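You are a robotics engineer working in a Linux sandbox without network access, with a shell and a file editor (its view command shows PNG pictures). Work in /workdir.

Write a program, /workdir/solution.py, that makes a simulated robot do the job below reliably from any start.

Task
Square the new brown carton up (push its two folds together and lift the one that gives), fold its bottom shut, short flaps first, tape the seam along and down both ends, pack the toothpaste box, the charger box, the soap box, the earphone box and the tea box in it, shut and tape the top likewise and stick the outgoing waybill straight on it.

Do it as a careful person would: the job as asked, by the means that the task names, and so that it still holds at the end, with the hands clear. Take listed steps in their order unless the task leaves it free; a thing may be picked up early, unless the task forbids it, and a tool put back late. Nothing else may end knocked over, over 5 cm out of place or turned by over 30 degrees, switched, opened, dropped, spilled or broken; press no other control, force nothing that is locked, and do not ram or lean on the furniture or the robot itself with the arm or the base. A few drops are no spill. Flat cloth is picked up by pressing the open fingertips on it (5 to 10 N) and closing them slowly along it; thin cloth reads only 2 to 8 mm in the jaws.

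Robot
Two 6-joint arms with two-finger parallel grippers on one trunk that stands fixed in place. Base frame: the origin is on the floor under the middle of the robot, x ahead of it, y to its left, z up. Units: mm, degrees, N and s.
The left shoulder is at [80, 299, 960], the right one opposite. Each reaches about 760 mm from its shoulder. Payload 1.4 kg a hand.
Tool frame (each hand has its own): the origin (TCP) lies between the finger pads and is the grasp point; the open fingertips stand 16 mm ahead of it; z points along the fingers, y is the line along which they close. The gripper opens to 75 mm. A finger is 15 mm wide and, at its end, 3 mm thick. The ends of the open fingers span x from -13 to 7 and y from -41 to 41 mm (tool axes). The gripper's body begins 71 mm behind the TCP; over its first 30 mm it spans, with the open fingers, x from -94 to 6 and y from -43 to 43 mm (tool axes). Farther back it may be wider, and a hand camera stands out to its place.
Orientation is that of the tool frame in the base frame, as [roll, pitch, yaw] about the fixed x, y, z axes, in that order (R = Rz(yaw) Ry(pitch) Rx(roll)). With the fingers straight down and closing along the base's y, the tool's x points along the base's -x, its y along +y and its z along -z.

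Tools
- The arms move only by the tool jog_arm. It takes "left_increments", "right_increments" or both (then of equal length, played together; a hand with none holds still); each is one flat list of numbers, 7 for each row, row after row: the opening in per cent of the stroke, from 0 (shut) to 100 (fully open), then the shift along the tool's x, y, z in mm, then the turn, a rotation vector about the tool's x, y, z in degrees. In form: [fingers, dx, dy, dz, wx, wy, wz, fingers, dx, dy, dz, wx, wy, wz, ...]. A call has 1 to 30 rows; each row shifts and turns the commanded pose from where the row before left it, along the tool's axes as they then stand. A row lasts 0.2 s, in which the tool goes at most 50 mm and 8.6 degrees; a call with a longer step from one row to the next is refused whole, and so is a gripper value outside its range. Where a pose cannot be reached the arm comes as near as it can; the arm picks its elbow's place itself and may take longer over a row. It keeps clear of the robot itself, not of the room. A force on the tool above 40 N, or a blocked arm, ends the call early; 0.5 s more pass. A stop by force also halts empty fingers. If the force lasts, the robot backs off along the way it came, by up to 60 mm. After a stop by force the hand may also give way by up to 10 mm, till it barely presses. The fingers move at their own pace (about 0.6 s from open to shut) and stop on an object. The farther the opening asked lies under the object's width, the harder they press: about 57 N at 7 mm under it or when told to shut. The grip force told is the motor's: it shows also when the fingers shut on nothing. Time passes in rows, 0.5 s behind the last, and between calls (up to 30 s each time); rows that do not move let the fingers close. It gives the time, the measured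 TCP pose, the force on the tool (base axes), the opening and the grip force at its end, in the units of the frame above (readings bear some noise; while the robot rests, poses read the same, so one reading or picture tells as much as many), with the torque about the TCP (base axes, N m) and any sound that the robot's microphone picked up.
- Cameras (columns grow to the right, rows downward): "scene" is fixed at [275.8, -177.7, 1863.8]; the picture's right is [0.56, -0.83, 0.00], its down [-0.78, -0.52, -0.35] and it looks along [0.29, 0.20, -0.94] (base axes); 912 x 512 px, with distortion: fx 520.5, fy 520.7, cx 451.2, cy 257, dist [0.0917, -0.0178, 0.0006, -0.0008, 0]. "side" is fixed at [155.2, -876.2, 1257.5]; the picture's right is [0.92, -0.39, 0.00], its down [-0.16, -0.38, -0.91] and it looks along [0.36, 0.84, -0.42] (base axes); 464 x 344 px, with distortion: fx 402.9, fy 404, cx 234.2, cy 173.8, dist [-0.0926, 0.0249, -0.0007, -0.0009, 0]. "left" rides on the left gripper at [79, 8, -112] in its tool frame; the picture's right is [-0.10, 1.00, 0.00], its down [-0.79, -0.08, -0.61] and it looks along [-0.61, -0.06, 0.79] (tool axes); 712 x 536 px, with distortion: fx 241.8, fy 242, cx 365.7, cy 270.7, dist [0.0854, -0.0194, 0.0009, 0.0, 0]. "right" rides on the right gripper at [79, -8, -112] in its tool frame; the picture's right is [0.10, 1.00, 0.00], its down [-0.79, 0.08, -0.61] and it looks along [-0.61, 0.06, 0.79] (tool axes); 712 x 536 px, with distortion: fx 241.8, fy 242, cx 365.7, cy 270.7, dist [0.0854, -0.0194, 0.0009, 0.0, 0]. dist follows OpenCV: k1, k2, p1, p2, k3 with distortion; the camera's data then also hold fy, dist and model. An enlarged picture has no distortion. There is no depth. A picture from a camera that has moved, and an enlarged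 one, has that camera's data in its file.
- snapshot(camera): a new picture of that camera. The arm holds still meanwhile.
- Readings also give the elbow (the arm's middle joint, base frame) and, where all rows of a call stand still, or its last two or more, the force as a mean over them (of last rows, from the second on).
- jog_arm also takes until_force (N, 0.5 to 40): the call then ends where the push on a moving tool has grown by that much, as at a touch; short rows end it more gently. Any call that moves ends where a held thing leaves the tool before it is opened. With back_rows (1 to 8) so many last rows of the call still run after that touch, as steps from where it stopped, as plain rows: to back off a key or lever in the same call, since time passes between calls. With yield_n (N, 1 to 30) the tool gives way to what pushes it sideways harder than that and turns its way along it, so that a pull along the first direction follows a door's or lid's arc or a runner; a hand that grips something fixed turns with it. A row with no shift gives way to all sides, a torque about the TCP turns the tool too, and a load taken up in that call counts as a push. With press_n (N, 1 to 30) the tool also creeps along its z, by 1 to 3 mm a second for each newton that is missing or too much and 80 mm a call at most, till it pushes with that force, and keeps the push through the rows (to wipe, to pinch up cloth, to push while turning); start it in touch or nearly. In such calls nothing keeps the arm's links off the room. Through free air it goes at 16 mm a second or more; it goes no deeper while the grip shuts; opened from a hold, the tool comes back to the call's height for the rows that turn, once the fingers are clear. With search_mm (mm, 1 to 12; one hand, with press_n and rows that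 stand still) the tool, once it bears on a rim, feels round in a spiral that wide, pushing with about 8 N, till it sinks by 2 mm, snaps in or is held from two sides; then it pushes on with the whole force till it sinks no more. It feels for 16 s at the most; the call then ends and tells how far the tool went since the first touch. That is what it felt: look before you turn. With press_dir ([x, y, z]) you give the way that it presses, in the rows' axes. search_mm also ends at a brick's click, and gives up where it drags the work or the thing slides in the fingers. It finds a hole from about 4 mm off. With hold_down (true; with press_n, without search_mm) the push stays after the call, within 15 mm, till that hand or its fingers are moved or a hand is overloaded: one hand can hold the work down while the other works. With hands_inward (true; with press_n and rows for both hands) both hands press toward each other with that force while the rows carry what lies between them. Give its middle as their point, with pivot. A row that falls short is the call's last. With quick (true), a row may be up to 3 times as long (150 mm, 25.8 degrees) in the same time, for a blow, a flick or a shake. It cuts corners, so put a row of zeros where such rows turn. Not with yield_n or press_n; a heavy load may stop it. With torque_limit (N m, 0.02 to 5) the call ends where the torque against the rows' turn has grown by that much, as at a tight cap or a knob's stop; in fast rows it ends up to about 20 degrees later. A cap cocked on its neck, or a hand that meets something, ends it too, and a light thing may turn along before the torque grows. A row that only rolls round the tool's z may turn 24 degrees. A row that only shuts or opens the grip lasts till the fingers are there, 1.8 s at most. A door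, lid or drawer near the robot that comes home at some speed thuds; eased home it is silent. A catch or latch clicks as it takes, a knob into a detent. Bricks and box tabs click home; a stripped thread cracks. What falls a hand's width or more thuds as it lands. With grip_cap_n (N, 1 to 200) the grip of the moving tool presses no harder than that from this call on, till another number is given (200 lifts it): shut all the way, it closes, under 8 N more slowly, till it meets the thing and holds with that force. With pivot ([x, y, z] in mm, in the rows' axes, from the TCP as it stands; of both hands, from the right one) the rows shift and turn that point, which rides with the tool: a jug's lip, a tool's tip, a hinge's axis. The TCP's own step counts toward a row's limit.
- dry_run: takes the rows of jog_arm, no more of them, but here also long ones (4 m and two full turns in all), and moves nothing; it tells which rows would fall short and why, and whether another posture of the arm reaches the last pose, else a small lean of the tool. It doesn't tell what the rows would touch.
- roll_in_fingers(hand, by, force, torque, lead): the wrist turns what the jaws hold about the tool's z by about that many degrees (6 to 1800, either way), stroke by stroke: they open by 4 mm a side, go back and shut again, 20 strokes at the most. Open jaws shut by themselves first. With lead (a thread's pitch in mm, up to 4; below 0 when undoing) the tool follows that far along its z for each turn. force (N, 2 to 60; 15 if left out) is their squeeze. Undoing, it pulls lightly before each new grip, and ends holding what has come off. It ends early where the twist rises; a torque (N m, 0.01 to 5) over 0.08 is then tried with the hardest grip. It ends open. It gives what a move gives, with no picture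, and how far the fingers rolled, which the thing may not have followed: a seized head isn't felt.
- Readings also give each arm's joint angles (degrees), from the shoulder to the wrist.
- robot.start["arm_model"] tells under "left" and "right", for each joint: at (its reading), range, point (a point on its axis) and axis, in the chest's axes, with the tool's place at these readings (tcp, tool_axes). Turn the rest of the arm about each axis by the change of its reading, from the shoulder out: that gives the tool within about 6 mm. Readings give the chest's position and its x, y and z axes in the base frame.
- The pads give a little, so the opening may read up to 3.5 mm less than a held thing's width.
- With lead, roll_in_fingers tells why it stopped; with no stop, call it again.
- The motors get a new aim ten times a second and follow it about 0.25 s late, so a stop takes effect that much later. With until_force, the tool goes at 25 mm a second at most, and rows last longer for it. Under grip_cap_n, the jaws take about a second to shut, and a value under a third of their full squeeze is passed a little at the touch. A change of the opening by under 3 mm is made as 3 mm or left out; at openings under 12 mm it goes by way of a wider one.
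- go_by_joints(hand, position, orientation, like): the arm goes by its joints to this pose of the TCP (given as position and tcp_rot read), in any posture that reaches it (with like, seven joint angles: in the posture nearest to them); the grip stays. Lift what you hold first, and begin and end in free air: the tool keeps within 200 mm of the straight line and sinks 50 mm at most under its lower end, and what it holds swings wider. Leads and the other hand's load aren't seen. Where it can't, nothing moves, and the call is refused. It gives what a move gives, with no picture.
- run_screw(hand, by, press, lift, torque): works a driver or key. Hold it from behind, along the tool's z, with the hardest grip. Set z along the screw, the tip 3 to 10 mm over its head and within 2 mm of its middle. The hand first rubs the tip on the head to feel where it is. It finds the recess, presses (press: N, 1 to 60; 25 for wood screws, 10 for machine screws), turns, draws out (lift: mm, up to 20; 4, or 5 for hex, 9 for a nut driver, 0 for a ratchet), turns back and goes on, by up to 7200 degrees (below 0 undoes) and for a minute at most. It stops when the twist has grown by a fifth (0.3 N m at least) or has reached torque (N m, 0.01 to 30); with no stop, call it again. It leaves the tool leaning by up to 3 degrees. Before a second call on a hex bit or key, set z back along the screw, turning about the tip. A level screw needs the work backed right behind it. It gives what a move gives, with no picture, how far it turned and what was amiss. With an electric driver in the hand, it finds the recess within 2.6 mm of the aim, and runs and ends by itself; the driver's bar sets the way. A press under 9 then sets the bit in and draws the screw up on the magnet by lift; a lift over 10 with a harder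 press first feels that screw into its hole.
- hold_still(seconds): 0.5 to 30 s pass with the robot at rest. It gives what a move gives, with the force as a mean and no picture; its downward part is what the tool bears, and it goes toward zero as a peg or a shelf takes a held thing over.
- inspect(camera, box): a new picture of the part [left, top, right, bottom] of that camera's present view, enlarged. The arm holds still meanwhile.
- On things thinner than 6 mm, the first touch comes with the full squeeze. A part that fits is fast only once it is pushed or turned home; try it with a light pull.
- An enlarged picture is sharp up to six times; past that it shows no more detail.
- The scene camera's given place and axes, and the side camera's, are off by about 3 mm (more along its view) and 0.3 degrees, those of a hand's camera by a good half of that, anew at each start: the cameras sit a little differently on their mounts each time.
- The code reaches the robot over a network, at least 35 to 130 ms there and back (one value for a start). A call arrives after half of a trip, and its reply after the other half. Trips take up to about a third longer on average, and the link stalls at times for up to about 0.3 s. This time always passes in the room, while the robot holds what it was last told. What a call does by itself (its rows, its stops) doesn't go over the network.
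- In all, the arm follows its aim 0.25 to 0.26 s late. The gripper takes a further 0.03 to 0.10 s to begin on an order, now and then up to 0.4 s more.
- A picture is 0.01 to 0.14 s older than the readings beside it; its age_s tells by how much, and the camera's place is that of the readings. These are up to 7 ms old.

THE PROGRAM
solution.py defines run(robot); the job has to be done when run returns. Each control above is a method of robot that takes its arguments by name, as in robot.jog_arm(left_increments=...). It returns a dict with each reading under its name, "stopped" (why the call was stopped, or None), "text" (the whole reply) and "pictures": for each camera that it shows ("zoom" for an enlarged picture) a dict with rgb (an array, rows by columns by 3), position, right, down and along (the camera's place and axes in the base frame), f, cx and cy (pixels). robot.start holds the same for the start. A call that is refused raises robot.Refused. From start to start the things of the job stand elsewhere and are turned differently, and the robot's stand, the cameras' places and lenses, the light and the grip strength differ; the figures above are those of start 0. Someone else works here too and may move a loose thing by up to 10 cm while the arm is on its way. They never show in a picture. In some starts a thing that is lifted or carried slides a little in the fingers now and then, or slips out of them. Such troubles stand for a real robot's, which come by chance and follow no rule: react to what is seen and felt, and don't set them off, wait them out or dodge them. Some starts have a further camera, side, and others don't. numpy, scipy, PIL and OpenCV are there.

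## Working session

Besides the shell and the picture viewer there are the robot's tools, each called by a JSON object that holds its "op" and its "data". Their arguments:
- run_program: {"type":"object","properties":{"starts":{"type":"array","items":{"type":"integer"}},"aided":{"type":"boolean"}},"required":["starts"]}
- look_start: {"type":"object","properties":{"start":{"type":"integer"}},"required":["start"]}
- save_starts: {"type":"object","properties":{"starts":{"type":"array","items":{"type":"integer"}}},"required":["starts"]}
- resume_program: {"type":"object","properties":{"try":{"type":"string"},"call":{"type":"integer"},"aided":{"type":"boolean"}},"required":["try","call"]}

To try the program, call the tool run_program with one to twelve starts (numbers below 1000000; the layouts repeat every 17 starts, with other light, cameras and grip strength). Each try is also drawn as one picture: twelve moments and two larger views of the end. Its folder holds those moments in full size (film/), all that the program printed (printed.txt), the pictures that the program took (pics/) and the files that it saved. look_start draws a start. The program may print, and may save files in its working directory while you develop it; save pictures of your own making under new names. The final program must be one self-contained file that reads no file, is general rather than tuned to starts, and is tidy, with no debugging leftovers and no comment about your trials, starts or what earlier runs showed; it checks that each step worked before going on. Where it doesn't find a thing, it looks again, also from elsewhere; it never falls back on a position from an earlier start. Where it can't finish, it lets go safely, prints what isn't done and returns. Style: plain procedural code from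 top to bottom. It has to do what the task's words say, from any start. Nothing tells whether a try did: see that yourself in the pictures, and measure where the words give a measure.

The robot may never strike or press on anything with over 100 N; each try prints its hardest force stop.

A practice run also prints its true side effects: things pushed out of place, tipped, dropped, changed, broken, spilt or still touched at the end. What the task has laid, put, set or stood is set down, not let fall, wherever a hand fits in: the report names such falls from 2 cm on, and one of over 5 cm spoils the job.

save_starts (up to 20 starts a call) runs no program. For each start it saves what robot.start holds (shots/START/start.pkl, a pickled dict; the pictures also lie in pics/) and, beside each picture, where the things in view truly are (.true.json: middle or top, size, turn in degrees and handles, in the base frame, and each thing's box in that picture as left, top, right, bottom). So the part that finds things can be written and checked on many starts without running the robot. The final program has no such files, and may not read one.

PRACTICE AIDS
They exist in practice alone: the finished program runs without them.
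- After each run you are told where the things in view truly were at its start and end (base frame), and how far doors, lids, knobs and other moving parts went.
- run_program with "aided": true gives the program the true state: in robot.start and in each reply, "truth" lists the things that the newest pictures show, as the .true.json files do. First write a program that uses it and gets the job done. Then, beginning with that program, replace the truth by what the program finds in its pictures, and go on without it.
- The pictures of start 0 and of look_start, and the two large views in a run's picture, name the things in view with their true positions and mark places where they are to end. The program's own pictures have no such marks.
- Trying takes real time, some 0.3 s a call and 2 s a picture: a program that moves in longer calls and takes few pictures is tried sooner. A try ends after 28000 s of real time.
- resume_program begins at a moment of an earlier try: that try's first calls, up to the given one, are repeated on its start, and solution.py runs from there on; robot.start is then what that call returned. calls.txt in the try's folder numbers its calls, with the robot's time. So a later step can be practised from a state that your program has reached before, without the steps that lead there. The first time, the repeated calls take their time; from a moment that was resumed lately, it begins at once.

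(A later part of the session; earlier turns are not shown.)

```bash
cd /workdir && cat src/a_base.py src/b_arm.py
```

```text
"""Squares up a carton, tapes its bottom, packs five boxes, tapes its top and labels it.

Units are mm, degrees and N. A pose is a 4 x 4 matrix in the base frame.
"""
from contextlib import suppress

import cv2
import numpy as np
from scipy.optimize import least_squares
from scipy.spatial.transform import Rotation

HANDS = ('left', 'right')
SIDE = {'left': 1.0, 'right': -1.0}
X, Y, Z = np.eye(3)
STATE = {}
ARM = {}


# ---------------------------------------------------------------- geometry

def rot(axis, degrees):
    a = np.asarray(axis, float) / np.linalg.norm(axis)
    k = np.array([[0, -a[2], a[1]], [a[2], 0, -a[0]], [-a[1], a[0], 0]])
    return np.eye(3) + sin(degrees) * k + (1 - cos(degrees)) * k @ k


def sin(degrees):
    return np.sin(np.radians(degrees))


def cos(degrees):
    return np.cos(np.radians(degrees))


def wrap(degrees, period=360):
    return (degrees + period / 2) % period - period / 2


def heading(vector):
    return np.degrees(np.arctan2(vector[1], vector[0]))


def unit(vector):
    return vector / (np.linalg.norm(vector, axis=-1, keepdims=True) + 1e-12)


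def pose(position, turn=np.eye(3)):
    T = np.eye(4)
    T[:3, :3], T[:3, 3] = turn, position
    return T


def shift(x=0.0, y=0.0, z=0.0):
    return pose([x, y, z])


def inv(T):
    return pose(-T[:3, :3].T @ T[:3, 3], T[:3, :3].T)


def xf(T, points):
    return np.asarray(points) @ T[:3, :3].T + T[:3, 3]


def to_vector(R):
    return np.degrees(Rotation.from_matrix(R).as_rotvec())


def from_vector(w):
    return Rotation.from_rotvec(np.radians(w)).as_matrix()


def axes(z, y):
    """The rotation with this z axis whose y axis lies as near to y as it can."""
    z = unit(np.asarray(z, float))
    y = unit(y - z * (y @ z))
    return np.array([np.cross(y, z), y, z]).T


def lean(towards=0.0, tilt=0.0, spin=0.0):
    """Fingers tilted from straight down towards a heading, then spun about their own axis."""
    return rot(Z, towards) @ rot(Y, -tilt) @ np.diag([-1.0, 1, -1]) @ rot(Z, spin)


def placed(point, turn, at):
    """The pose with this rotation that brings its own point `at` to `point`."""
    return pose(np.asarray(point, float) - turn @ at, turn)


def blend(A, B, t, at=np.zeros(3)):
    turn = A[:3, :3] @ from_vector(to_vector(A[:3, :3].T @ B[:3, :3]) * t)
    return placed(xf(A, at) * (1 - t) + xf(B, at) * t, turn, at)


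def rows_between(A, B, step, turn):
    angle = np.degrees(np.arccos(np.clip((np.sum(A[:3, :3] * B[:3, :3]) - 1) / 2, -1, 1)))
    return max(np.linalg.norm(B[:3, 3] - A[:3, 3]) / step, angle / turn)


def block(middle, yaw, size):
    """An obstacle: its middle, its axes and its half sizes."""
    return np.array(middle, float), rot(Z, yaw), np.array(size) / 2


def fail(why):
    raise RuntimeError(why)


# ---------------------------------------------------------------- the arms' model

LOW = np.array([-148.0, -88, 28, -88, 2, -118])
HIGH = np.array([173.0, 118, 170, 88, 178, 118])
UPRIGHT = np.array([0.0, 0, 90, 0, 90, 0])
STIFFNESS = np.radians([80.0, 80, 80, 10, 10, 10])      # N m per degree
FRICTION = np.array([0.22, 0.78, 0.62, 0.72, 0.5, 0.4])  # degrees by which a joint trails
MOST_LAG = np.array([9.0, 9, 9, 9, 20, 20])             # degrees; much more, and the robot takes the arm for blocked
TIP = np.array([-3.0, 0, 16])


def joint_lines(hand):
    s, y = SIDE[hand], 300 * SIDE[hand]
    points = np.array([[60, y, 960], [80, y, 960], [80, y, 1224], [325, y, 1284], [399, y, 1284], [434.3, y, 1284]])
    lines = np.array([[0, 0, -s], [0, 1, 0], [0, 1, 0], [0, 1, 0], [0, 0, s], [-s, 0, 0]])
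    cross = np.array([np.cross(a, np.eye(3)).T for a in lines])
    return points, lines, cross, pose([565.3, y, 1240], rot(Y, 90))


JOINTS = {hand: joint_lines(hand) for hand in HANDS}


def links(hand, q):
    """How each link has moved from the upright posture, and the tool's pose; q may be many."""
    points, _, cross, tool = JOINTS[hand]
    t = np.radians(np.asarray(q) - UPRIGHT)[..., None, None]
    M = np.zeros(t.shape[:-2] + (4, 4))
    M[..., :3, :3] = np.eye(3) + np.sin(t) * cross + (1 - np.cos(t)) * (cross @ cross)
    M[..., :3, 3] = points - (M[..., :3, :3] @ points[:, :, None])[..., 0]
    M[..., 3, 3] = 1
    for j in range(1, 6):
        M[..., j, :, :] = M[..., j - 1, :, :] @ M[..., j, :, :]
    return M, M[..., 5, :, :] @ tool


def levers(hand, q):
    """The tool's pose, and a point on each joint's axis and its direction."""
    points, lines = JOINTS[hand][:2]
    M, T = links(hand, q)
    return T, (M[:, :3, :3] @ points[:, :, None])[..., 0] + M[:, :3, 3], (M[:, :3, :3] @ lines[:, :, None])[..., 0]


def torques(hand, q, loads):
    """Joint torques with which points of the tool exert these forces."""
    T, points, lines = levers(hand, q)
    return sum((np.sum(lines * np.cross(xf(T, at) - points, force), 1) / 1000 for force, at in loads), np.zeros(6))


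def tool_pose(hand, q, errors=None):
    """Where the tool truly is at these joint readings, given the arm's calibrated errors."""
    errors = ARM[hand]['errors'] if errors is None else errors
    T, _, lines = levers(hand, q + errors[:6])
    return pose(T[:3, 3], from_vector(errors[6:9] @ lines[3:]) @ T[:3, :3])


def posture(hand, T):
    """The joint angles at which an ideal arm has its tool at T; T may be many. Out of reach, the elbow is straight."""
    side, R = SIDE[hand], T[..., :3, :3]
    x, y, z = np.moveaxis(T[..., :3, 3] + R @ [-44, 0, -166.3] - [60, 300 * side, 960], -1, 0)
    swing = np.arctan2(y, x)[..., None]
    ahead = np.cos(swing) * R[..., 0, :] + np.sin(swing) * R[..., 1, :]
    across = np.cos(swing) * R[..., 1, :] - np.sin(swing) * R[..., 0, :]
    pitch = wrap(np.degrees(np.arctan2(-R[..., 2, 2], ahead[..., 2])) - 45) + 45
    out, up = np.hypot(x, y) - 20 - 74 * cos(pitch), z + 74 * sin(pitch)
    bend = np.degrees(np.arccos(np.clip((out ** 2 + up ** 2 - 264 ** 2 - 252.24 ** 2) / (2 * 264 * 252.24), -1, 1)))
    shoulder = np.degrees(np.arctan2(out, up) - np.arctan2(252.24 * sin(bend), 264 + 252.24 * cos(bend)))
    return np.stack([-side * np.degrees(swing[..., 0]), shoulder, bend + 13.76, pitch - shoulder - bend + 76.24,
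                     90 + side * np.degrees(np.arcsin(np.clip(across[..., 2], -1, 1))),
                     -side * np.degrees(np.arctan2(across[..., 0], across[..., 1]))], -1)


def solve(hand, T):
    """The joint readings that truly bring the tool to T."""
    ideal = T
    for _ in range(3):
        q = posture(hand, ideal) - ARM[hand]['errors'][:6]
        ideal = pose(T[:3, 3], links(hand, q + ARM[hand]['errors'][:6])[1][:3, :3] @ tool_pose(hand, q)[:3, :3].T @ T[:3, :3])
    return q


def margin(q):
    """How far the joints stay from their limits; q may be many."""
    return np.minimum(q - LOW, HIGH - q).min(-1)


def eased(hand, T, tip=TIP):
    """The pose T, with the fingers leaned away from the shoulder about their tips as far as the wrist needs; T may be many."""
    poses, angles = np.reshape(T, (-1, 4, 4)), np.arange(0, 25, 3)
    tips = poses[:, :3] @ np.r_[tip, 1]
    pivots = unit(np.cross(tips - JOINTS[hand][0][0], Z))
    tries = np.array([poses] * len(angles))
    tries[..., :3, :3] = [from_vector(pivots * angle) @ poses[:, :3, :3] for angle in angles]
    tries[..., :3, 3] = tips - tries[..., :3, :3] @ tip
    best = np.argmax(np.minimum(margin(posture(hand, tries)), 14) - angles[:, None] / 20, 0)
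    return tries[best, np.arange(len(poses))].reshape(np.shape(T))


def lifted(hand, by, T=None):
    """The pose so far above T, or else above the hand's present aim."""
    return eased(hand, shift(z=by) @ (ARM[hand]['aim'] if T is None else T))


# ---------------------------------------------------------------- keeping clear

def hand_balls(gap):
    """Balls (x, y, z, radius in the tool frame) that fill the fingers, the gripper, its camera and the wrist."""
    balls = [(x, y, z, 22) for x in (-74, -44, -14) for y in (-24, 24) for z in (-92, -116)]
    balls += [(x, y, z, 9) for x in (-87, -1) for y in (-36, 36) for z in (-78, -96)]
    balls += [(79, 0, -118, 22), (50, 0, -122, 12), (20, 0, -126, 12), (-44, 0, -140, 38), (-44, 0, -170, 42)]
    for z in (12, 0, -14, -28, -44, -60):
        r = max(4, 1.5 + 0.13 * (16 - z))
        for x in np.arange(7 - r, r - 13 - 0.9 * (12 - z), -1.7 * r):
            balls += [(x, side * (gap / 2 + r - 2), z, r) for side in (-1, 1)]
    return np.array(balls, float)


def arm_balls(hand, q, gap, held=None):
    """For each posture the balls' middles, then their radii, and the leeway that the fingertips get."""
    M, T = links(hand, np.atleast_2d(q))
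    tool = hand_balls(gap) if held is None else np.r_[hand_balls(gap), held]
    points = JOINTS[hand][0]
    parts = [(T, tool[:, :3]), (M[:, 3], points[4:5] + 64 * Z), (M[:, 2], np.linspace(points[2], points[3], 6)),
             (M[:, 1], np.linspace(points[1], points[2], 5)[2:4])]
    middles = np.concatenate([p @ F[:, :3, :3].transpose(0, 2, 1) + F[:, None, :3, 3] for F, p in parts], 1)
    leeway = np.zeros(middles.shape[1])
    leeway[:len(hand_balls(gap))] = np.clip(34 - 0.45 * (16 - hand_balls(gap)[:, 2]), 0, None)
    return middles.astype('f4'), np.r_[tool[:, 3], 37, np.full(8, 42.0)], leeway


def as_obstacle(hand, q, gap, held=None):
    middles, radii, _ = arm_balls(hand, q, gap, held)
    keep = (radii > 11) | (np.arange(len(radii)) % 5 == 0)
    return middles[:, keep].reshape(-1, 3), np.tile(np.maximum(radii[keep], 10), len(middles))


def clearance(hand, q, blocks, gap, held=None, other=None, working=False):
    """For each posture, how far the arm and what it holds stay from the blocks and the other arm."""
    middles, radii, leeway = arm_balls(hand, q, gap, held)
    far = np.full(middles.shape[:2], 1e3, 'f4')
    for middle, turn, half in blocks:
        x, y, z = np.abs((middles - np.float32(middle)) @ np.float32(turn)).transpose(2, 0, 1) - np.float32(half)[:, None, None]
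        outside = np.sqrt(np.maximum(x, 0) ** 2 + np.maximum(y, 0) ** 2 + np.maximum(z, 0) ** 2)
        far = np.minimum(far, outside + np.minimum(np.maximum(np.maximum(x, y), z), 0))
    if other is not None:
        squares = (middles ** 2).sum(2)[..., None] - 2 * middles @ other[0].T + (other[0] ** 2).sum(1)
        far = np.minimum(far, (np.sqrt(np.maximum(squares, 0)) - other[1]).min(2) - 15)
    return (far - radii + leeway * working).min(1)


def rate(hand, ways, blocks, gap, held=None, other=None):
    """For each way, a row of tool poses, the least of its joints' margin and its clearance."""
    q = posture(hand, np.array(ways))
    score = 1.5 * margin(q).min(1)
    for k in range(q.shape[1]):
        good = score > -3
        if good.any():
            score[good] = np.minimum(score[good], clearance(hand, q[good, k], blocks, gap, held, other, True))
    return score


def other_hand(hand):
    return HANDS[hand == 'left']


def other_arm(hand):
    other = other_hand(hand)
    return as_obstacle(other, joints(other), finger_gap(other), ARM[other]['held'])


def route(hand, start, end, blocks, gap, room=28):
    """Postures from start to end between which the joints can move evenly without touching anything."""
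    other, held = other_arm(hand), ARM[hand]['held']
    weights = np.array([7, 7, 6, 4, 3, 1.5])

    def far(q):
        return clearance(hand, q, blocks, gap, held, other)

    def length(step):
        return np.linalg.norm(step * weights, axis=-1)

    def free(a, b):
        q = np.linspace(a, b, int(length(b - a) / 15) + 2)
        need = np.minimum(ends[0] + 0.08 * length(q - start), ends[1] + 0.08 * length(q - end)) - 3
        return (far(q) >= np.minimum(room, need)).all()

    ends = far(np.array([start, end]))
    if free(start, end):
        return [start, end]
    chance = np.random.default_rng(1)
    t = chance.random((600, 1))
    vias = start * (1 - t) + end * t + chance.normal(size=(600, 6)) * chance.uniform(4, 35, (600, 1))
    vias = np.clip(vias, LOW + 5, HIGH - 5)
    vias = vias[far(vias) > room]
    outward, inward = [], []
    for via in vias[np.argsort(length(vias - start) + length(vias - end))][:200]:
        out, home = free(start, via), free(via, end)
        if out and home:
            return [start, via, end]
        outward += [via] * bool(out)
        inward += [via] * bool(home)
    for a in outward[:14]:
        for b in inward[:14]:
            if free(a, b):
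                return [start, a, b, end]
    return route(hand, start, end, blocks, gap, room / 2) if room > 10 else fail(f'no clear way for the {hand} arm')


# ---------------------------------------------------------------- moving

def note(reply):
    if 'left_position' in reply:
        STATE['reply'] = reply
    STATE['heard'] += [line for line in reply.get('text', '').split('\n') if line.startswith('heard')]
    return reply


def reading(hand, reply=None):
    reply = reply or STATE['reply']
    return pose(reply[hand + '_position'], Rotation.from_euler('xyz', reply[hand + '_tcp_rot'], degrees=True).as_matrix())


def joints(hand):
    return posture(hand, reading(hand))


def where(hand):
    return tool_pose(hand, joints(hand))


def finger_gap(hand):
    return STATE['reply'][hand + '_finger_gap']


def take_stock(hand):
    """Makes the place where the arm stands its aim, as the robot does after a stop."""
    ARM[hand].update(sent=reading(hand), q=joints(hand), aim=where(hand), force=np.zeros(3), way=np.zeros(6), trim=np.zeros(6), lag=np.zeros(6))


def begin(robot):
    STATE.update({'robot': robot, 'heard': [], 'whole': {}, 'table colour': {}, 'scene error': np.zeros(6), 'retries': 0, 'otherwise': [], 'walls': []})
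    note(robot.start if 'left_position' in robot.start else robot.hold_still(seconds=0.5))
    for hand in HANDS:
        ARM[hand] = dict(errors=np.zeros(12), opening=100.0, point=TIP, weight=[], held=None, load=None)
        take_stock(hand)


def command(hand, q, force=np.zeros(3)):
    """The pose to ask of the soft arm so that it reaches q and exerts this force there, or as much of it as its joints allow."""
    arm = ARM[hand]
    arm['way'] = np.clip(arm['way'] + (q - arm['q']) / 0.15, -1, 1)
    arm['q'], arm['force'] = q, force
    beyond = arm['lag'] + torques(hand, q, arm['weight']) / STIFFNESS + FRICTION * arm['way'] + arm['trim']
    give = torques(hand, q, [(force, arm['point'])]) / STIFFNESS
    beyond += give * np.clip((MOST_LAG - np.sign(give) * beyond) / (np.abs(give) + 1e-6), 0.7, 1).min()
    debug_limit(hand, force, give, beyond)
    return links(hand, np.clip(q + np.clip(beyond, -MOST_LAG, MOST_LAG) - arm['lag'], LOW + 0.5, HIGH - 0.5))[1]


def cut_short(hands, reply):
    """Takes stock after a call that ended early. That is a trouble, unless the hands fell only a little short of their aims."""
    short = max(np.linalg.norm(off_aim(hand)) for hand in hands)
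    debug('cut short:', round(short), reply['stopped'] or [line for line in reply['text'].split('\n') if 'out of reach' in line])
    for hand in hands:
        if not reply['stopped']:
            with suppress(STATE['robot'].Refused):
                note(STATE['robot'].go_by_joints(hand=hand, position=reply[hand + '_position'], orientation=reply[hand + '_tcp_rot']))
        take_stock(hand)
        if not reply['stopped']:
            ARM[hand]['sent'] = reading(hand, reply)
    if reply['stopped'] or short > 30:
        fail(reply['stopped'] or 'an arm does not get where it should')


def send(tracks, openings=None, **options):
    """Plays rows of commanded poses, for one hand or both."""
    last = {hand: ARM[hand]['sent'] for hand in tracks}
    rows = []
    for k in range(len(next(iter(tracks.values())))):
        parts = int(max(rows_between(last[hand], tracks[hand][k], 49, 8.4) for hand in tracks)) + 1
        rows += [{hand: blend(last[hand], tracks[hand][k], (i + 1) / parts) for hand in tracks} for i in range(parts)]
        last = rows[-1]
    for hand, opening in (openings or {}).items():
        ARM[hand]['opening'] = float(opening)
    for first in range(0, len(rows), 30):
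        increments = {hand + '_increments': [] for hand in tracks}
        for row in rows[first:first + 30]:
            for hand, T in row.items():
                step = inv(ARM[hand]['sent']) @ T
                increments[hand + '_increments'] += [ARM[hand]['opening'], *step[:3, 3].tolist(), *to_vector(step[:3, :3]).tolist()]
                ARM[hand]['sent'] = T
        reply = note(STATE['robot'].jog_arm(**increments, **options))
        if reply['stopped'] or 'out of reach' in reply['text']:
            return cut_short(list(tracks), reply)
    for hand in tracks:
        ARM[hand]['lag'] = ARM[hand]['q'] - joints(hand)


def follow(step=25, turn=6, openings=None, **ways):
    """Moves the hands together in straight lines through their stations: poses, or (pose, force to exert)."""
    ways = {hand: way if isinstance(way, list) else [way] for hand, way in ways.items()}
    tracks = {hand: [] for hand in ways}
    for k in range(max(map(len, ways.values()))):
        goals = {hand: way[min(k, len(way) - 1)] for hand, way in ways.items()}
        goals = {hand: goal if isinstance(goal, tuple) else (goal, np.zeros(3)) for hand, goal in goals.items()}
        rows = int(max(max(rows_between(ARM[hand]['aim'], T, step, turn), np.linalg.norm(force - ARM[hand]['force']) * 4 / step)
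                       for hand, (T, force) in goals.items())) + 1
        for hand, (T, force) in goals.items():
            arm = ARM[hand]
            before = arm['force']
            for t in np.arange(1, rows + 1) / rows:
                q = solve(hand, blend(arm['aim'], T, t, arm['point']))
                if margin(q) < -4:
                    for moved in ways:
                        take_stock(moved)
                    fail(f'the {hand} arm cannot reach {T[:3, 3].round()}')
                tracks[hand].append(command(hand, q, before * (1 - t) + np.asarray(force) * t))
            arm['aim'] = T
    send(tracks, openings)


def travel(hand, T, blocks, opening=None):
    """Takes the hand to T through free air, by a way that keeps clear of the blocks and the other arm."""
    arm = ARM[hand]
    end = solve(hand, T)
    if margin(end) < -1:
        fail(f'the {hand} arm cannot reach {T[:3, 3].round()}')
    gap = max(finger_gap(hand), 0.75 * (opening or 0))
    way, track = route(hand, arm['q'], end, blocks, gap), []
    pace = (38, 6.5) if arm['held'] is None else (28, 5)
    arm['trim'] = arm['trim'] * bool(arm['weight'])
    for a, b in zip(way, way[1:]):
        q = np.linspace(a, b, 21)
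        poses, care = links(hand, q)[1], 45 / np.clip(clearance(hand, q[1:], blocks, gap, arm['held']), 18, 45)
        rows = np.r_[0, np.cumsum(care * [rows_between(A, B, *pace) for A, B in zip(poses, poses[1:])])]
        track += [command(hand, a + (b - a) * t) for t in np.interp(np.linspace(0, rows[-1], int(rows[-1]) + 2)[1:], rows, np.linspace(0, 1, 21))]
    arm['aim'] = T
    send({hand: track}, None if opening is None else {hand: opening})


def fingers(rows=3, **openings):
    send({hand: [ARM[hand]['sent']] * rows for hand in openings}, openings)


def off_aim(hand):
    """How far the hand's working point stands from where it should."""
    arm = ARM[hand]
    return xf(where(hand), arm['point']) - xf(arm['aim'], arm['point'])


def trim(hand, against=None, gain=1.0, turning=True):
    """Learns from the readings how far the arm stays off its aim, except along what it presses against."""
    arm = ARM[hand]
    free = arm['aim'] if turning else shift(*-off_aim(hand)) @ where(hand)
    free = free if against is None else pose(against * (off_aim(hand) @ against)) @ free
    arm['trim'] = np.clip(arm['trim'] + gain * (solve(hand, free) - joints(hand)), -7, 7)


def relax(hand):
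    ARM[hand]['trim'] = np.zeros(6)


def settle(*hands, within=1.5):
    """Corrects the hands, in free air, until they stand where they should. A joint that has to turn back overcomes its friction anew."""
    for back_gain in (0.3, -0.5, -0.5, -0.5):
        off = [hand for hand in hands if np.linalg.norm(off_aim(hand)) > within]
        if not off:
            return
        for hand in off:
            arm = ARM[hand]
            error = solve(hand, arm['aim']) - joints(hand)
            way = np.where(np.abs(error) > 0.12, np.sign(error), arm['way'])
            trim(hand, gain=np.where(way * arm['way'] < 0, back_gain, 1))
            arm['way'] = way
        send({hand: [command(hand, ARM[hand]['q'], ARM[hand]['force'])] for hand in off})


def touch_down(**poses):
    """Lowers the hands towards these poses until their tips bear on something. Tells how much higher than expected that is."""
    follow(6, **{hand: shift(z=7) @ T for hand, T in poses.items()})
    free, found = {hand: STATE['reply'][hand + '_contact_force'][2] for hand in poses}, {}
    for height in np.arange(4, -18, -3):
        follow(4, **{hand: shift(z=height) @ T for hand, T in poses.items() if hand not in found})
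        for hand in set(poses) - set(found):
            if STATE['reply'][hand + '_contact_force'][2] > min(free[hand], 6) + 5.5:
                found[hand] = height + off_aim(hand)[2] + 1
        if len(found) == len(poses):
            debug('  touch', {hand: round(found[hand], 1) for hand in poses})
            return found
    return fail('the fingertips meet nothing')


def wait(seconds):
    note(STATE['robot'].hold_still(seconds=seconds))
```

```bash
cd /workdir && cat src/c_carton.py src/c_room.py src/g_open.py
```

```text
# ---------------------------------------------------------------- the carton's model
# Its frame lies in its middle: x along the long walls, z towards the end that is being worked on.
# Walls and flaps are numbered short +x, short -x, long +y, long -y; flaps 4 to 7 are at the other end.

TABLE = 750.0
LENGTH, WIDTH, BOARD, FLAP = 220.0, 150.0, 3.5, 75.5
HALF_HEIGHT = (47.0, 47.0, 50.5, 50.5)
HALF_SPAN = (WIDTH / 2, WIDTH / 2, LENGTH / 2, LENGTH / 2)
LID = 54.0


def carton(T, corner=90.0, flaps=np.zeros(8)):
    return dict(pose=T, corner=corner, flaps=np.array(flaps, float))


def with_folds(box, flaps, fold):
    folds = box['flaps'].copy()
    folds[list(flaps)] = fold
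    return {**box, 'flaps': folds}


def wall_frame(k, corner=90.0):
    """In the middle of a wall's inner face: x along the wall, y outward."""
    half_turn = pose(np.zeros(3), rot(Z, 180 * (k % 2)))
    if k < 2:
        return half_turn @ pose(LENGTH / 2 * X, rot(Z, corner - 180))
    return half_turn @ pose(rot(Z, corner) @ X * WIDTH / 2)


def flap_frame(k, fold, corner=90.0):
    """In the middle of a flap's crease, on its inner face: x along the crease, y outward, z to its edge."""
    end = pose(np.zeros(3), rot(Y, 180 * (k // 4)))
    return wall_frame(k % 4, corner) @ end @ pose(HALF_HEIGHT[k % 4] * Z, rot(X, fold))


def panels(box):
    """The four walls and eight flaps, as blocks."""
    found = []
    for k in range(4):
        T = box['pose'] @ wall_frame(k, box['corner'])
        found.append((xf(T, Y * BOARD / 2), T[:3, :3], np.array([HALF_SPAN[k], BOARD / 2, HALF_HEIGHT[k]])))
    for k in range(8):
        T = box['pose'] @ flap_frame(k, box['flaps'][k], box['corner'])
        found.append((xf(T, [0, BOARD / 2, FLAP / 2]), T[:3, :3], np.array([HALF_SPAN[k % 4] - 2.5, BOARD / 2, FLAP / 2])))
    return found


CUBE = np.array([[i, j, k] for i in (-1, 1) for j in (-1, 1) for k in (-1, 1)], float)


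def corners(blocks):
    return np.array([middle + (CUBE * half) @ turn.T for middle, turn, half in blocks])


def seam_heading(box):
    return heading(box['pose'][:3, 0])


def is_upright(box):
    return box['pose'][2, 2] > 0.9


def footprint(box):
    """The upright block that holds the whole carton."""
    turn = rot(Z, seam_heading(box))
    points = corners(panels(box)).reshape(-1, 3) @ turn
    return turn @ (points.max(0) + points.min(0)) / 2, turn, np.ptp(points, axis=0) / 2


def set_down(box, spot, turn, lift=0.0):
    """The carton turned thus, with its middle over the spot and its lowest point `lift` over the table."""
    lowest = corners(panels({**box, 'pose': pose(np.zeros(3), turn)}))[..., 2].min()
    return {**box, 'pose': pose([spot[0], spot[1], TABLE + lift - lowest], turn)}


def on_face(frame, turn, at, tip):
    """The tool pose with this rotation whose fingertip rests on a panel's outer face, at its point (x, z)."""
    reach = np.abs(frame[:3, 1] @ turn) @ [7.5, 2.5, 0]
    return placed(xf(frame, [at[0], BOARD + reach, at[1]]), turn, tip)


# ---------------------------------------------------------------- the room

# A thing's parts: where they lie in its frame, their length, width and top, and their colour beside the table's.
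# A box also has its ink: light or dark, and how long the two rows of its name are.
SHAPES = {
    'toothpaste box': [dict(at=(0, 0), size=(145, 40, 34), colour=(-0.42, 0.06, -0.1), ink=(1, 70, 62))],
    'charger box': [dict(at=(0, 0), size=(75, 52, 34), colour=(0.14, 0.08, 0.25), ink=(-1, 47, 48))],
    'soap box': [dict(at=(0, 0), size=(80, 52, 30), colour=(0.56, 0.24, -0.25), ink=(-1, 30, 35))],
    'earphone box': [dict(at=(0, 0), size=(72, 50, 28), colour=(0.14, 0.09, -0.95), ink=(1, 29, 50))],
    'tea box': [dict(at=(0, 0), size=(68, 50, 40), colour=(-0.25, -0.28, -0.25), ink=(1, 31, 46))],
    'gun': [dict(at=(0, 0), size=(130, 22, 43), colour=(-0.22, 0.46, -0.4)),
            dict(at=(124.5, 27.4), size=(108, 108, 52), colour=(0.58, -0.5, -0.25), round=True),
            dict(at=(124.5, 27.4), size=(76, 76, 54), colour=(-0.2, 0.45, -0.35), round=True)],
    'feeder': [dict(at=(0, 0), size=(105, 118, 75), colour=(0.1, 0.17, -0.95)),
               dict(at=(-36, 0), size=(94, 60, 75), colour=(0.14, 0.08, 0.2))],
}
GUN_HEAD = dict(at=(160, -18), size=(168, 60, 52))
BOXES = [name for name in SHAPES if name.endswith('box')]
WEIGHTS = {'gun': (3.3, (115, 10, 23)), **{name: (0.7, (0, 0, 17)) for name in BOXES}}
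THINGS = {}
PARKED = {hand: pose([200, 300 * SIDE[hand], 1010], lean()) for hand in HANDS}
ROOM = [block([21, 0, 798], 0, [300, 900, 100]), block([6, 0, 813], 0, [300, 900, 100]), block([-50, 0, 1300], 0, [70, 70, 900]),
        block([60, 300, 920], 0, [100, 100, 160]), block([60, -300, 920], 0, [100, 100, 160]),
        block([700, 0, TABLE - 50], 0, [1100, 3000, 100])]
ANYTHING = block([700, 0, TABLE], 0, [1100, 3000, 156])


def bulk(name, T):
    """The blocks that a thing fills when it lies at T."""
    parts = SHAPES[name][:2] + [GUN_HEAD] * (name == 'gun')
    return [(xf(T, [*part['at'], part['size'][2] / 2]), T[:3, :3], np.array(part['size']) / 2) for part in parts]


def surroundings(*but):
    """Everything that an arm has to keep clear of, but for the things named."""
    blocks = ROOM + STATE['walls'] + [part for name, T in THINGS.items() if name not in but for part in bulk(name, T)]
    return blocks if 'carton' in but else blocks + panels(STATE['carton'])


def apart(blocks, others):
    """How far upright blocks stay from other ones, seen from above; below zero where they overlap."""
    gaps = [1e3]
    for middle, turn, half in blocks:
        for other_middle, other_turn, other_half in others:
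            ways = np.r_[turn.T[:2], other_turn.T[:2]]
            gaps.append((np.abs(ways @ (middle - other_middle)) - np.abs(ways @ turn) @ half - np.abs(ways @ other_turn) @ other_half).max())
    return min(gaps)


def room_for(blocks):
    return apart(blocks, [part for name, T in THINGS.items() for part in bulk(name, T)])


def choose(what, options, scores):
    """The best option; after a trouble, any one that is nearly as good."""
    scores = np.asarray(scores, float)
    best = int(np.argmax(scores + 5 * np.random.random(len(scores)) * (scores > 0) * (STATE['retries'] > 0)))
    debug(what, round(scores[best]), options[best] if np.ndim(options[best]) < 2 else best) if 'enter' not in what else 0
    if scores[best] < -2:
        fail(f'no room to {what}')
    return options[best]


def park(hand, opening=None):
    travel(hand, PARKED[hand], surroundings(), opening)


def back_off(hand):
    """Opens fingers that pinch something, and draws them back and up as far as the arm can."""
    if np.linalg.norm(xf(ARM[hand]['aim'], TIP) - xf(PARKED[hand], TIP)) < 30:
        return
    relax(hand)
    follow(12, **{hand: where(hand)})
    if ARM[hand]['held'] is None and finger_gap(hand) > 1:
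        fingers(4, **{hand: min(100, finger_gap(hand) / 0.75 + 25)})
    for step in (lambda T: T @ shift(z=-35), lambda T: shift(z=25) @ T):
        T = eased(hand, step(ARM[hand]['aim']))
        if rate(hand, [[T]], ROOM + STATE['walls'], finger_gap(hand), None, other_arm(hand))[0] > 0:
            follow(10, **{hand: T})


def bring(poses, opening):
    """Takes both hands to their poses, first the one whose place is the freer."""
    first, second = sorted(poses, key=lambda hand: -clearance(hand, solve(hand, poses[hand]), [], 40, None, other_arm(hand))[0])
    if clearance(first, solve(first, poses[first]), [], 40, None, other_arm(first))[0] < 15:
        park(second)
    for hand in (first, second):
        travel(hand, poses[hand], surroundings(), opening[hand] if isinstance(opening, dict) else opening)
    settle(*poses)


# ---------------------------------------------------------------- handling the carton

def left_fold():
    """On the table under the lying carton's left fold: y points along the long walls, away from the carton."""
    box = STATE['carton']
    return pose(box['pose'][:3, 3] * [1, 1, 0] + TABLE * Z, rot(Z, seam_heading(box) - 90)) @ shift(0, (LENGTH + WIDTH * cos(box['corner'])) / 2)


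def at_left_fold(F, pitch, aside, slide, up, roll=35):
    return F @ placed([aside, -slide, up], rot(Y, -pitch) @ rot(X, -roll) @ lean(), TIP - 3 * Y)


def site_of(box):
    return np.r_[box['pose'][:2, 3], seam_heading(box)]


def drag_carton(site, span):
    """Slides the carton to a site under two fingertips, which press on its top this far from its middle."""
    box = STATE['carton']
    top = corners(panels(box))[..., 2].max() - 1
    stations = 2 + int(np.abs(site - site_of(box)) @ [1, 1, 2] / 60)
    frames = [pose([*at[:2], top], rot(Z, at[2] - 90)) for at in np.linspace(site_of(box), site, stations)]
    options = [(inward, tilt, ahead) for inward in (0, 30, 60) for tilt in (0, 10, 20, 30, 40) for ahead in (-30, 0, 30)]
    ways, other = {}, None
    for hand in HANDS:
        tries = np.array([[placed(xf(F, [ahead, span * SIDE[hand], 0]), lean(-inward * SIDE[hand], tilt), TIP) for F in frames]
                          for inward, tilt, ahead in options])
        scores = rate(hand, np.concatenate([shift(z=25) @ tries[:, :1], tries], 1), surroundings('carton'), 0)
        ways[hand] = choose('press on the carton', tries, np.minimum(scores, 20) + [sin(o[0]) * o[1] / 4 - abs(o[2]) / 10 for o in options])
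    bring({hand: shift(z=25) @ ways[hand][0] for hand in HANDS}, 0)
    if carton_moved():
        return drag_carton(site, span)
    follow(10, **{hand: [way[0], (way[0], -8 * Z)] for hand, way in ways.items()})
    for k in range(1, stations):
        follow(10, **{hand: (way[k], 2.5 * unit(way[k][:3, 3] - way[k - 1][:3, 3]) - 8 * Z) for hand, way in ways.items()})
        for hand in HANDS:
            trim(hand, Z, 0.7, turning=False)
        report('dragged')
    for hand in HANDS:
        relax(hand)
    follow(10, **{hand: [way[-1], lifted(hand, 45, way[-1])] for hand, way in ways.items()})
    STATE['carton'] = moved(box, site, 1, 0, 0)


def move_carton(site, span, within=40):
    """Drags the carton until it stands at the site. It turns less than the fingertips do."""
    for _ in range(4):
        off = site - site_of(STATE['carton'])
        if np.abs(off) @ [1, 1, 3] < within:
            return
        drag_carton(site + off * [0, 0, 0.2], span)
        withdraw()
    fail('the carton does not slide')


def flat_site():
    return np.array([max(375, STATE['front'] + 90), 10, 90])


def working_room():
    """The part of the table that the carton and the left hand at its fold need."""
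    x, y, _ = flat_site()
    return [block([x + 15, y, TABLE], 0, [310, 400, 10]), block([x, y + 190, TABLE], 0, [130, 150, 10])]


def slide_flat_carton():
    """Slides the flat carton to where both arms are strong, square to the robot."""
    now, best = site_of(STATE['carton']), flat_site()
    sites = [best + [x, y, seam] for x in range(-10, 61, 10) for y in range(-30, 61, 10) for seam in (-5, 0, 5)]

    def sheet(site):
        return [block([*site[:2], TABLE], site[2], [374, 252, 10])]

    site = choose('lay the carton', sites, [50 + min(20, room_for(sheet(site))) + min(0, room_for(sheet((site + now) / 2)))
                                            - np.abs(site - best) @ [0.4, 0.2, 1] for site in sites])
    move_carton(site, 115, 32)


def push_folds_together(force, roll):
    """Squeezes the flat carton between the shut fingers and lifts it until it gives."""
    F = left_fold()
    along, free = F[:3, 1], surroundings('carton')

    def right_at(pitch, aside, slide, angle, up=0):
        place = [aside, -slide - LENGTH - 3 - WIDTH * cos(angle), 140 * sin(angle) + up]
        return F @ placed(place, rot(Y, -pitch) @ rot(X, 3 + angle / 6) @ lean(), TIP + 3 * Y)

    options = [(pitch, aside) for pitch in (0, 8, 16, 24, 32) for aside in (0, -15, 15)]
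    cost = np.array([pitch / 4 + abs(aside) / 5 for pitch, aside in options])
    low = choose('reach the left fold', options, np.minimum(15, rate(
        'left', [[at_left_fold(F, *o, slide, 0) for slide in (-10, 60)] for o in options], free, 0) + 12) - cost + 12)
    high = choose('reach the right fold', options, np.minimum(15, rate(
        'right', [[right_at(*o, 8, 0), right_at(*o, 60, 100)] for o in options], free, 0) + 6) - cost + 12)

    def left(slide, up, push=None, down=0):
        T = at_left_fold(F, *low, slide, up + table['left'], roll)
        return T if push is None else (T, -push * along - down * Z)

    def right(slide, angle, up, push=None, down=0):
        T = right_at(*high, slide, angle, up + table['right'])
        return T if push is None else (T, push * along - down * Z)

    def width():
        return (xf(where('left'), TIP) - xf(where('right'), TIP)) @ along

    table = {'left': 0, 'right': 0}
    bring({'left': left(-22, 22), 'right': right(20, 0, 22)}, 0)
    if carton_moved():
        return
    table = touch_down(left=left(-22, 0), right=right(20, 0, 0))
    follow(6, left=[left(-22, 3), left(-8, 3), left(-8, 3, 0, 4), left(0, 3, 6, 4)],
           right=[right(20, 0, 2), right(7, 0, 2), right(7, 0, 0, 0, 3), right(0, 0, 0, 6, 4)])
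    gave = False
    if off_aim('left')[2] < 5.5:
        follow(10, left=left(0, 3, force, 4), right=right(0, 0, 0, min(force, 17), 0.6 * force))
    if off_aim('left')[2] < 9 and off_aim('left') @ along > -28:
        flat = width()
        follow(6, left=left(0, 28, force), right=right(0, 0, 0, min(force, 17), 0.6 * force))
        report('left up')
        if off_aim('left') @ along > -35:
            follow(8, left=[left(0, 28, force), left(0, 8, 15)], right=[right(0, 6, 6, min(force, 18)), right(0, 22, 4, 15)])
            report('right up %.0f' % (flat - width()))
            gave = flat - width() > 8
    STATE['otherwise'] = [STATE['carton'], set_down({**STATE['carton'], 'corner': 45}, xf(F, [0, -60 - (LENGTH + WIDTH * cos(45)) / 2, 0]), STATE['carton']['pose'][:3, :3])]
    if gave:
        stations = [(32, 10), (45, 7), (62, 6), (80, 5), (95, 5)]
        follow(10, left=[left(0, 4, push, 1) for _, push in stations], right=[right(0, angle, 0, push) for angle, push in stations])
        follow(12, left=[left(0, 16, 5), left(60, 16, 5)], right=[right(0, 95, 0, 5), right(60, 95, 0, 5)])
        report('open')
        follow(12, left=[left(60, 16, 2), left(55, 16), left(40, 20), left(20, 45)],
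               right=[right(60, 75, 0, 2), right(60, 55, 0), right(60, 30, 0), right(85, 30, 45)])
        STATE['carton'] = STATE['otherwise'][1]
    else:
        debug('again push')
        follow(10, left=[left(0, 3, 4, 2), left(-15, 20)], right=[right(0, 0, 0, 4, 2), right(15, 0, 20)])
    withdraw(corner=30)


def bend_past_square():
    """Takes the raised fold between the open fingers and bends the walls well past square, since they spring back."""
    F, box = left_fold(), STATE['carton']
    along, free, corner = F[:3, 1], surroundings('carton'), box['corner']

    def right_at(pitch, angle, up=0, back=0):
        place = [0, -back - LENGTH - 3 - WIDTH * cos(angle), 138 * sin(angle) - 1 + up]
        return F @ placed(place, rot(Y, -pitch) @ rot(X, 24) @ lean(), TIP - 20 * Y)

    pitches = [0, 8, 16, 24, 32]
    low = choose('reach the left fold', pitches, rate('left', [[at_left_fold(F, p, 0, -12, 0)] for p in pitches], free, 0) + 10)
    high = choose('reach the right fold', pitches, rate('right', [[right_at(p, a) for a in (corner, 90, 135)] for p in pitches], free, 40))
    bring({'left': at_left_fold(F, low, 0, -24, 22), 'right': right_at(high, corner, 30, 10)}, {'left': 0, 'right': 53})
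    if carton_moved():
        return
    table = touch_down(left=at_left_fold(F, low, 0, -24, 0))['left']
    follow(10, left=[at_left_fold(F, low, 0, slide, table + 4) for slide in (-24, -8)], right=right_at(high, corner, 0, 8))
    STATE['otherwise'] = [box]
    follow(10, left=[(at_left_fold(F, low, 0, 0, table + 3), -4 * along - 3 * Z)],
           right=[(right_at(high, angle), 3 * along - np.clip(angle - 55, 0, 42) / 6 * Z) for angle in np.linspace(corner, 100, 4)])
    report('square')
    follow(20, left=[at_left_fold(F, low, 0, -20, 8), at_left_fold(F, low, 0, -70, 70)])
    STATE['carton'] = set_down({**box, 'corner': 125}, xf(F, [0, -70, 0]), box['pose'][:3, :3])
    park('left')
    follow(10, right=[(right_at(high, angle), -3 * Z) for angle in (110, 120, 130, 138)])
    report('over')
    wait(10)
    follow(10, right=[right_at(high, angle, 5) for angle in (125, 110, 95, 80)] + [right_at(high, 80, 50)])
    STATE['carton'] = set_down({**box, 'corner': 85}, xf(F, [0, -116, 0]), box['pose'][:3, :3])
    withdraw(corner=15)


def square_up():
    for force, roll in ((21, 38), (23, 35), (23, 41), (26, 38), (26, 32), (28, 40), (28, 35), (26, 36)):
        if STATE['carton']['corner'] < 20:
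            slide_flat_carton()
            push_folds_together(force, roll)
        if 20 <= STATE['carton']['corner'] < 72:
            bend_past_square()
        if STATE['carton']['corner'] >= 72:
            return
    fail('the carton does not open')


def work_site():
    """Where the carton is folded and taped, and its heading: there the arms need not cross while the gun goes round it."""
    return np.array([max(405, STATE['front'] + 95), -50, 141])


def moved(box, site, share, roll, lift):
    """The carton when it has gone this share of the way to a site, rolled about its length and lifted."""
    now = site_of(box)
    x, y, seam = now + (site - now) * share
    return set_down(box, (x, y), rot(Z, seam) @ rot(X, roll) @ rot(Z, -now[2]) @ box['pose'][:3, :3], lift)


def stand_up(last_bend):
    """Pinches the upper flap of the lying carton and stands it up at the work site. Bending the flap in eases a high reach."""
    box, site = STATE['carton'], work_site()
    if is_upright(box):
        return
    way = [moved(box, site, *step) for step in ((0, 0, 0), (0, 12, 6), (0.2, 25, 22), (0.5, 45, 26))]
    standing = moved(box, site, 1, 90, 0)
    edge = pose(xf(standing['pose'], [0, WIDTH / 2, 0]) * [1, 1, 0] + TABLE * Z, rot(Z, site[2]))
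    way += [{**box, 'pose': edge @ pose(lift * Z, rot(X, -tilt)) @ inv(edge) @ standing['pose']} for tilt, lift in ((18, 20), (18, 0), (10, 0), (3, 0))]
    bends = (-16, -6, 0, 0, 0, 0, last_bend / 2, last_bend)

    def pinching(slant, flip, aside):
        grip = pose([aside, BOARD / 2, 52], rot(Y, slant) @ axes(-Z, flip * Y))
        poses = [b['pose'] @ flap_frame(3, bend, b['corner']) @ grip for b, bend in zip(way, bends)]
        poses[0][:3, 3] = (box['pose'] @ flap_frame(3, box['flaps'][3], box['corner']) @ grip)[:3, 3]
        return [poses[0] @ shift(z=-60)] + poses + [pose(poses[-1][:3, 3] + 62 * Z, rot(edge[:3, 0], -12) @ poses[-1][:3, :3])]

    options = [(slant, flip, aside) for slant in range(-15, 61, 15) for flip in (1, -1) for aside in (-75, -50, -25, 0)]
    scores = rate('right', [pinching(*o) for o in options], surroundings('carton'), 37)
    poses = pinching(*choose('pinch the flap', options, np.minimum(scores, 20) + [o[2] / 15 for o in options]))
    travel('right', poses[0], surroundings(), 50)
    settle('right')
    if carton_moved():
        return stand_up(last_bend)
    follow(15, right=poses[1])
    fingers(5, right=0)
    report('pinched %.1f' % finger_gap('right'))
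    check_pinch('right')
    STATE['otherwise'] = [box, standing]
    follow(12, 4, right=poses[2:6])
    report('up')
    settle('right', within=4)
    follow(8, 3, right=poses[6:9])
    report('down')
    fingers(4, right=25)
    follow(15, openings={'right': 70}, right=poses[9])
    STATE['carton'] = standing
    withdraw(corner=4)
    if not is_upright(STATE['carton']):
        fail('the carton does not stand')


def lay_down():
    """Squeezes the standing carton between two fingertips and tips it away from the robot, on to its side.

    The tips hold only while they stand nearly square to the walls, so they keep their slant and spin as the carton rolls.
    """
    box = STATE['carton']
    C = box['pose']
    rolls = (0, 12, 26, 42, 58, 74, 88)
    way = [moved(box, site_of(box), 0, roll, 5 * sin(2 * roll))['pose'] for roll in rolls]
    ways, pushes = {}, {}
    for k, hand in enumerate(HANDS):
        spot = xf(wall_frame(k, box['corner']), [-50 * SIDE[hand], BOARD + 2, -24])
        pushes[hand] = -(C @ wall_frame(k, box['corner']))[:3, 1]
        slants = [cos(15) * pushes[hand] + sin(15) * C[:3, :3] @ [0, -sin(pitch), -cos(pitch)] for pitch in range(20, 101, 10)]
        tries = np.array([[placed(xf(T, spot), axes(along, rot(C[:3, 0], spin + roll) @ Z), TIP) for roll, T in zip(rolls, way)]
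                          for along in slants for spin in range(0, 360, 15)])
        ends = pose(-30 * pushes[hand]) @ tries[:, [0, -1]]
        ways[hand] = choose('take the carton by its ends', tries, overall(*(rate(hand, poses, surroundings('carton'), 0) for poses in (tries, ends))))

    def holding(k, inward, force=0):
        return {hand: (pose(inward * pushes[hand]) @ ways[hand][k], force * pushes[hand]) for hand in HANDS}

    bring({hand: T for hand, (T, _) in holding(0, -25).items()}, 0)
    if carton_moved():
        return lay_down()
    report('near')
    STATE['otherwise'] = [box, moved(box, site_of(box), 0, 90, 0)]
    follow(6, **holding(0, 2))
    follow(8, **holding(0, 4, 9))
    report('squeezed')
    for k in range(1, len(rolls)):
        follow(10, 4, **holding(k, 4, 9))
        for hand in HANDS:
            trim(hand, pushes[hand], 0.5, turning=False)
        report('rolled')
    for hand in HANDS:
        relax(hand)
    follow(8, **holding(-1, 0))
    follow(12, **holding(-1, -30))
    STATE['carton'] = STATE['otherwise'][1]
    withdraw()


def lay_on_side():
    """Lays the carton down with its open end towards the robot; from then on that is the end that is worked on."""
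    if is_upright(STATE['carton']):
        move_carton(np.array([max(430, STATE['front'] + 115), 0, 90]), 80)
        lay_down()
    box = STATE['carton']
    if is_upright(box):
        fail('the carton does not tip over')
    STATE['carton'] = carton(box['pose'] @ pose(np.zeros(3), rot(X, 180)), 180 - box['corner'], box['flaps'][[4, 5, 7, 6, 0, 1, 3, 2]])
    STATE['flipped'] = True
```

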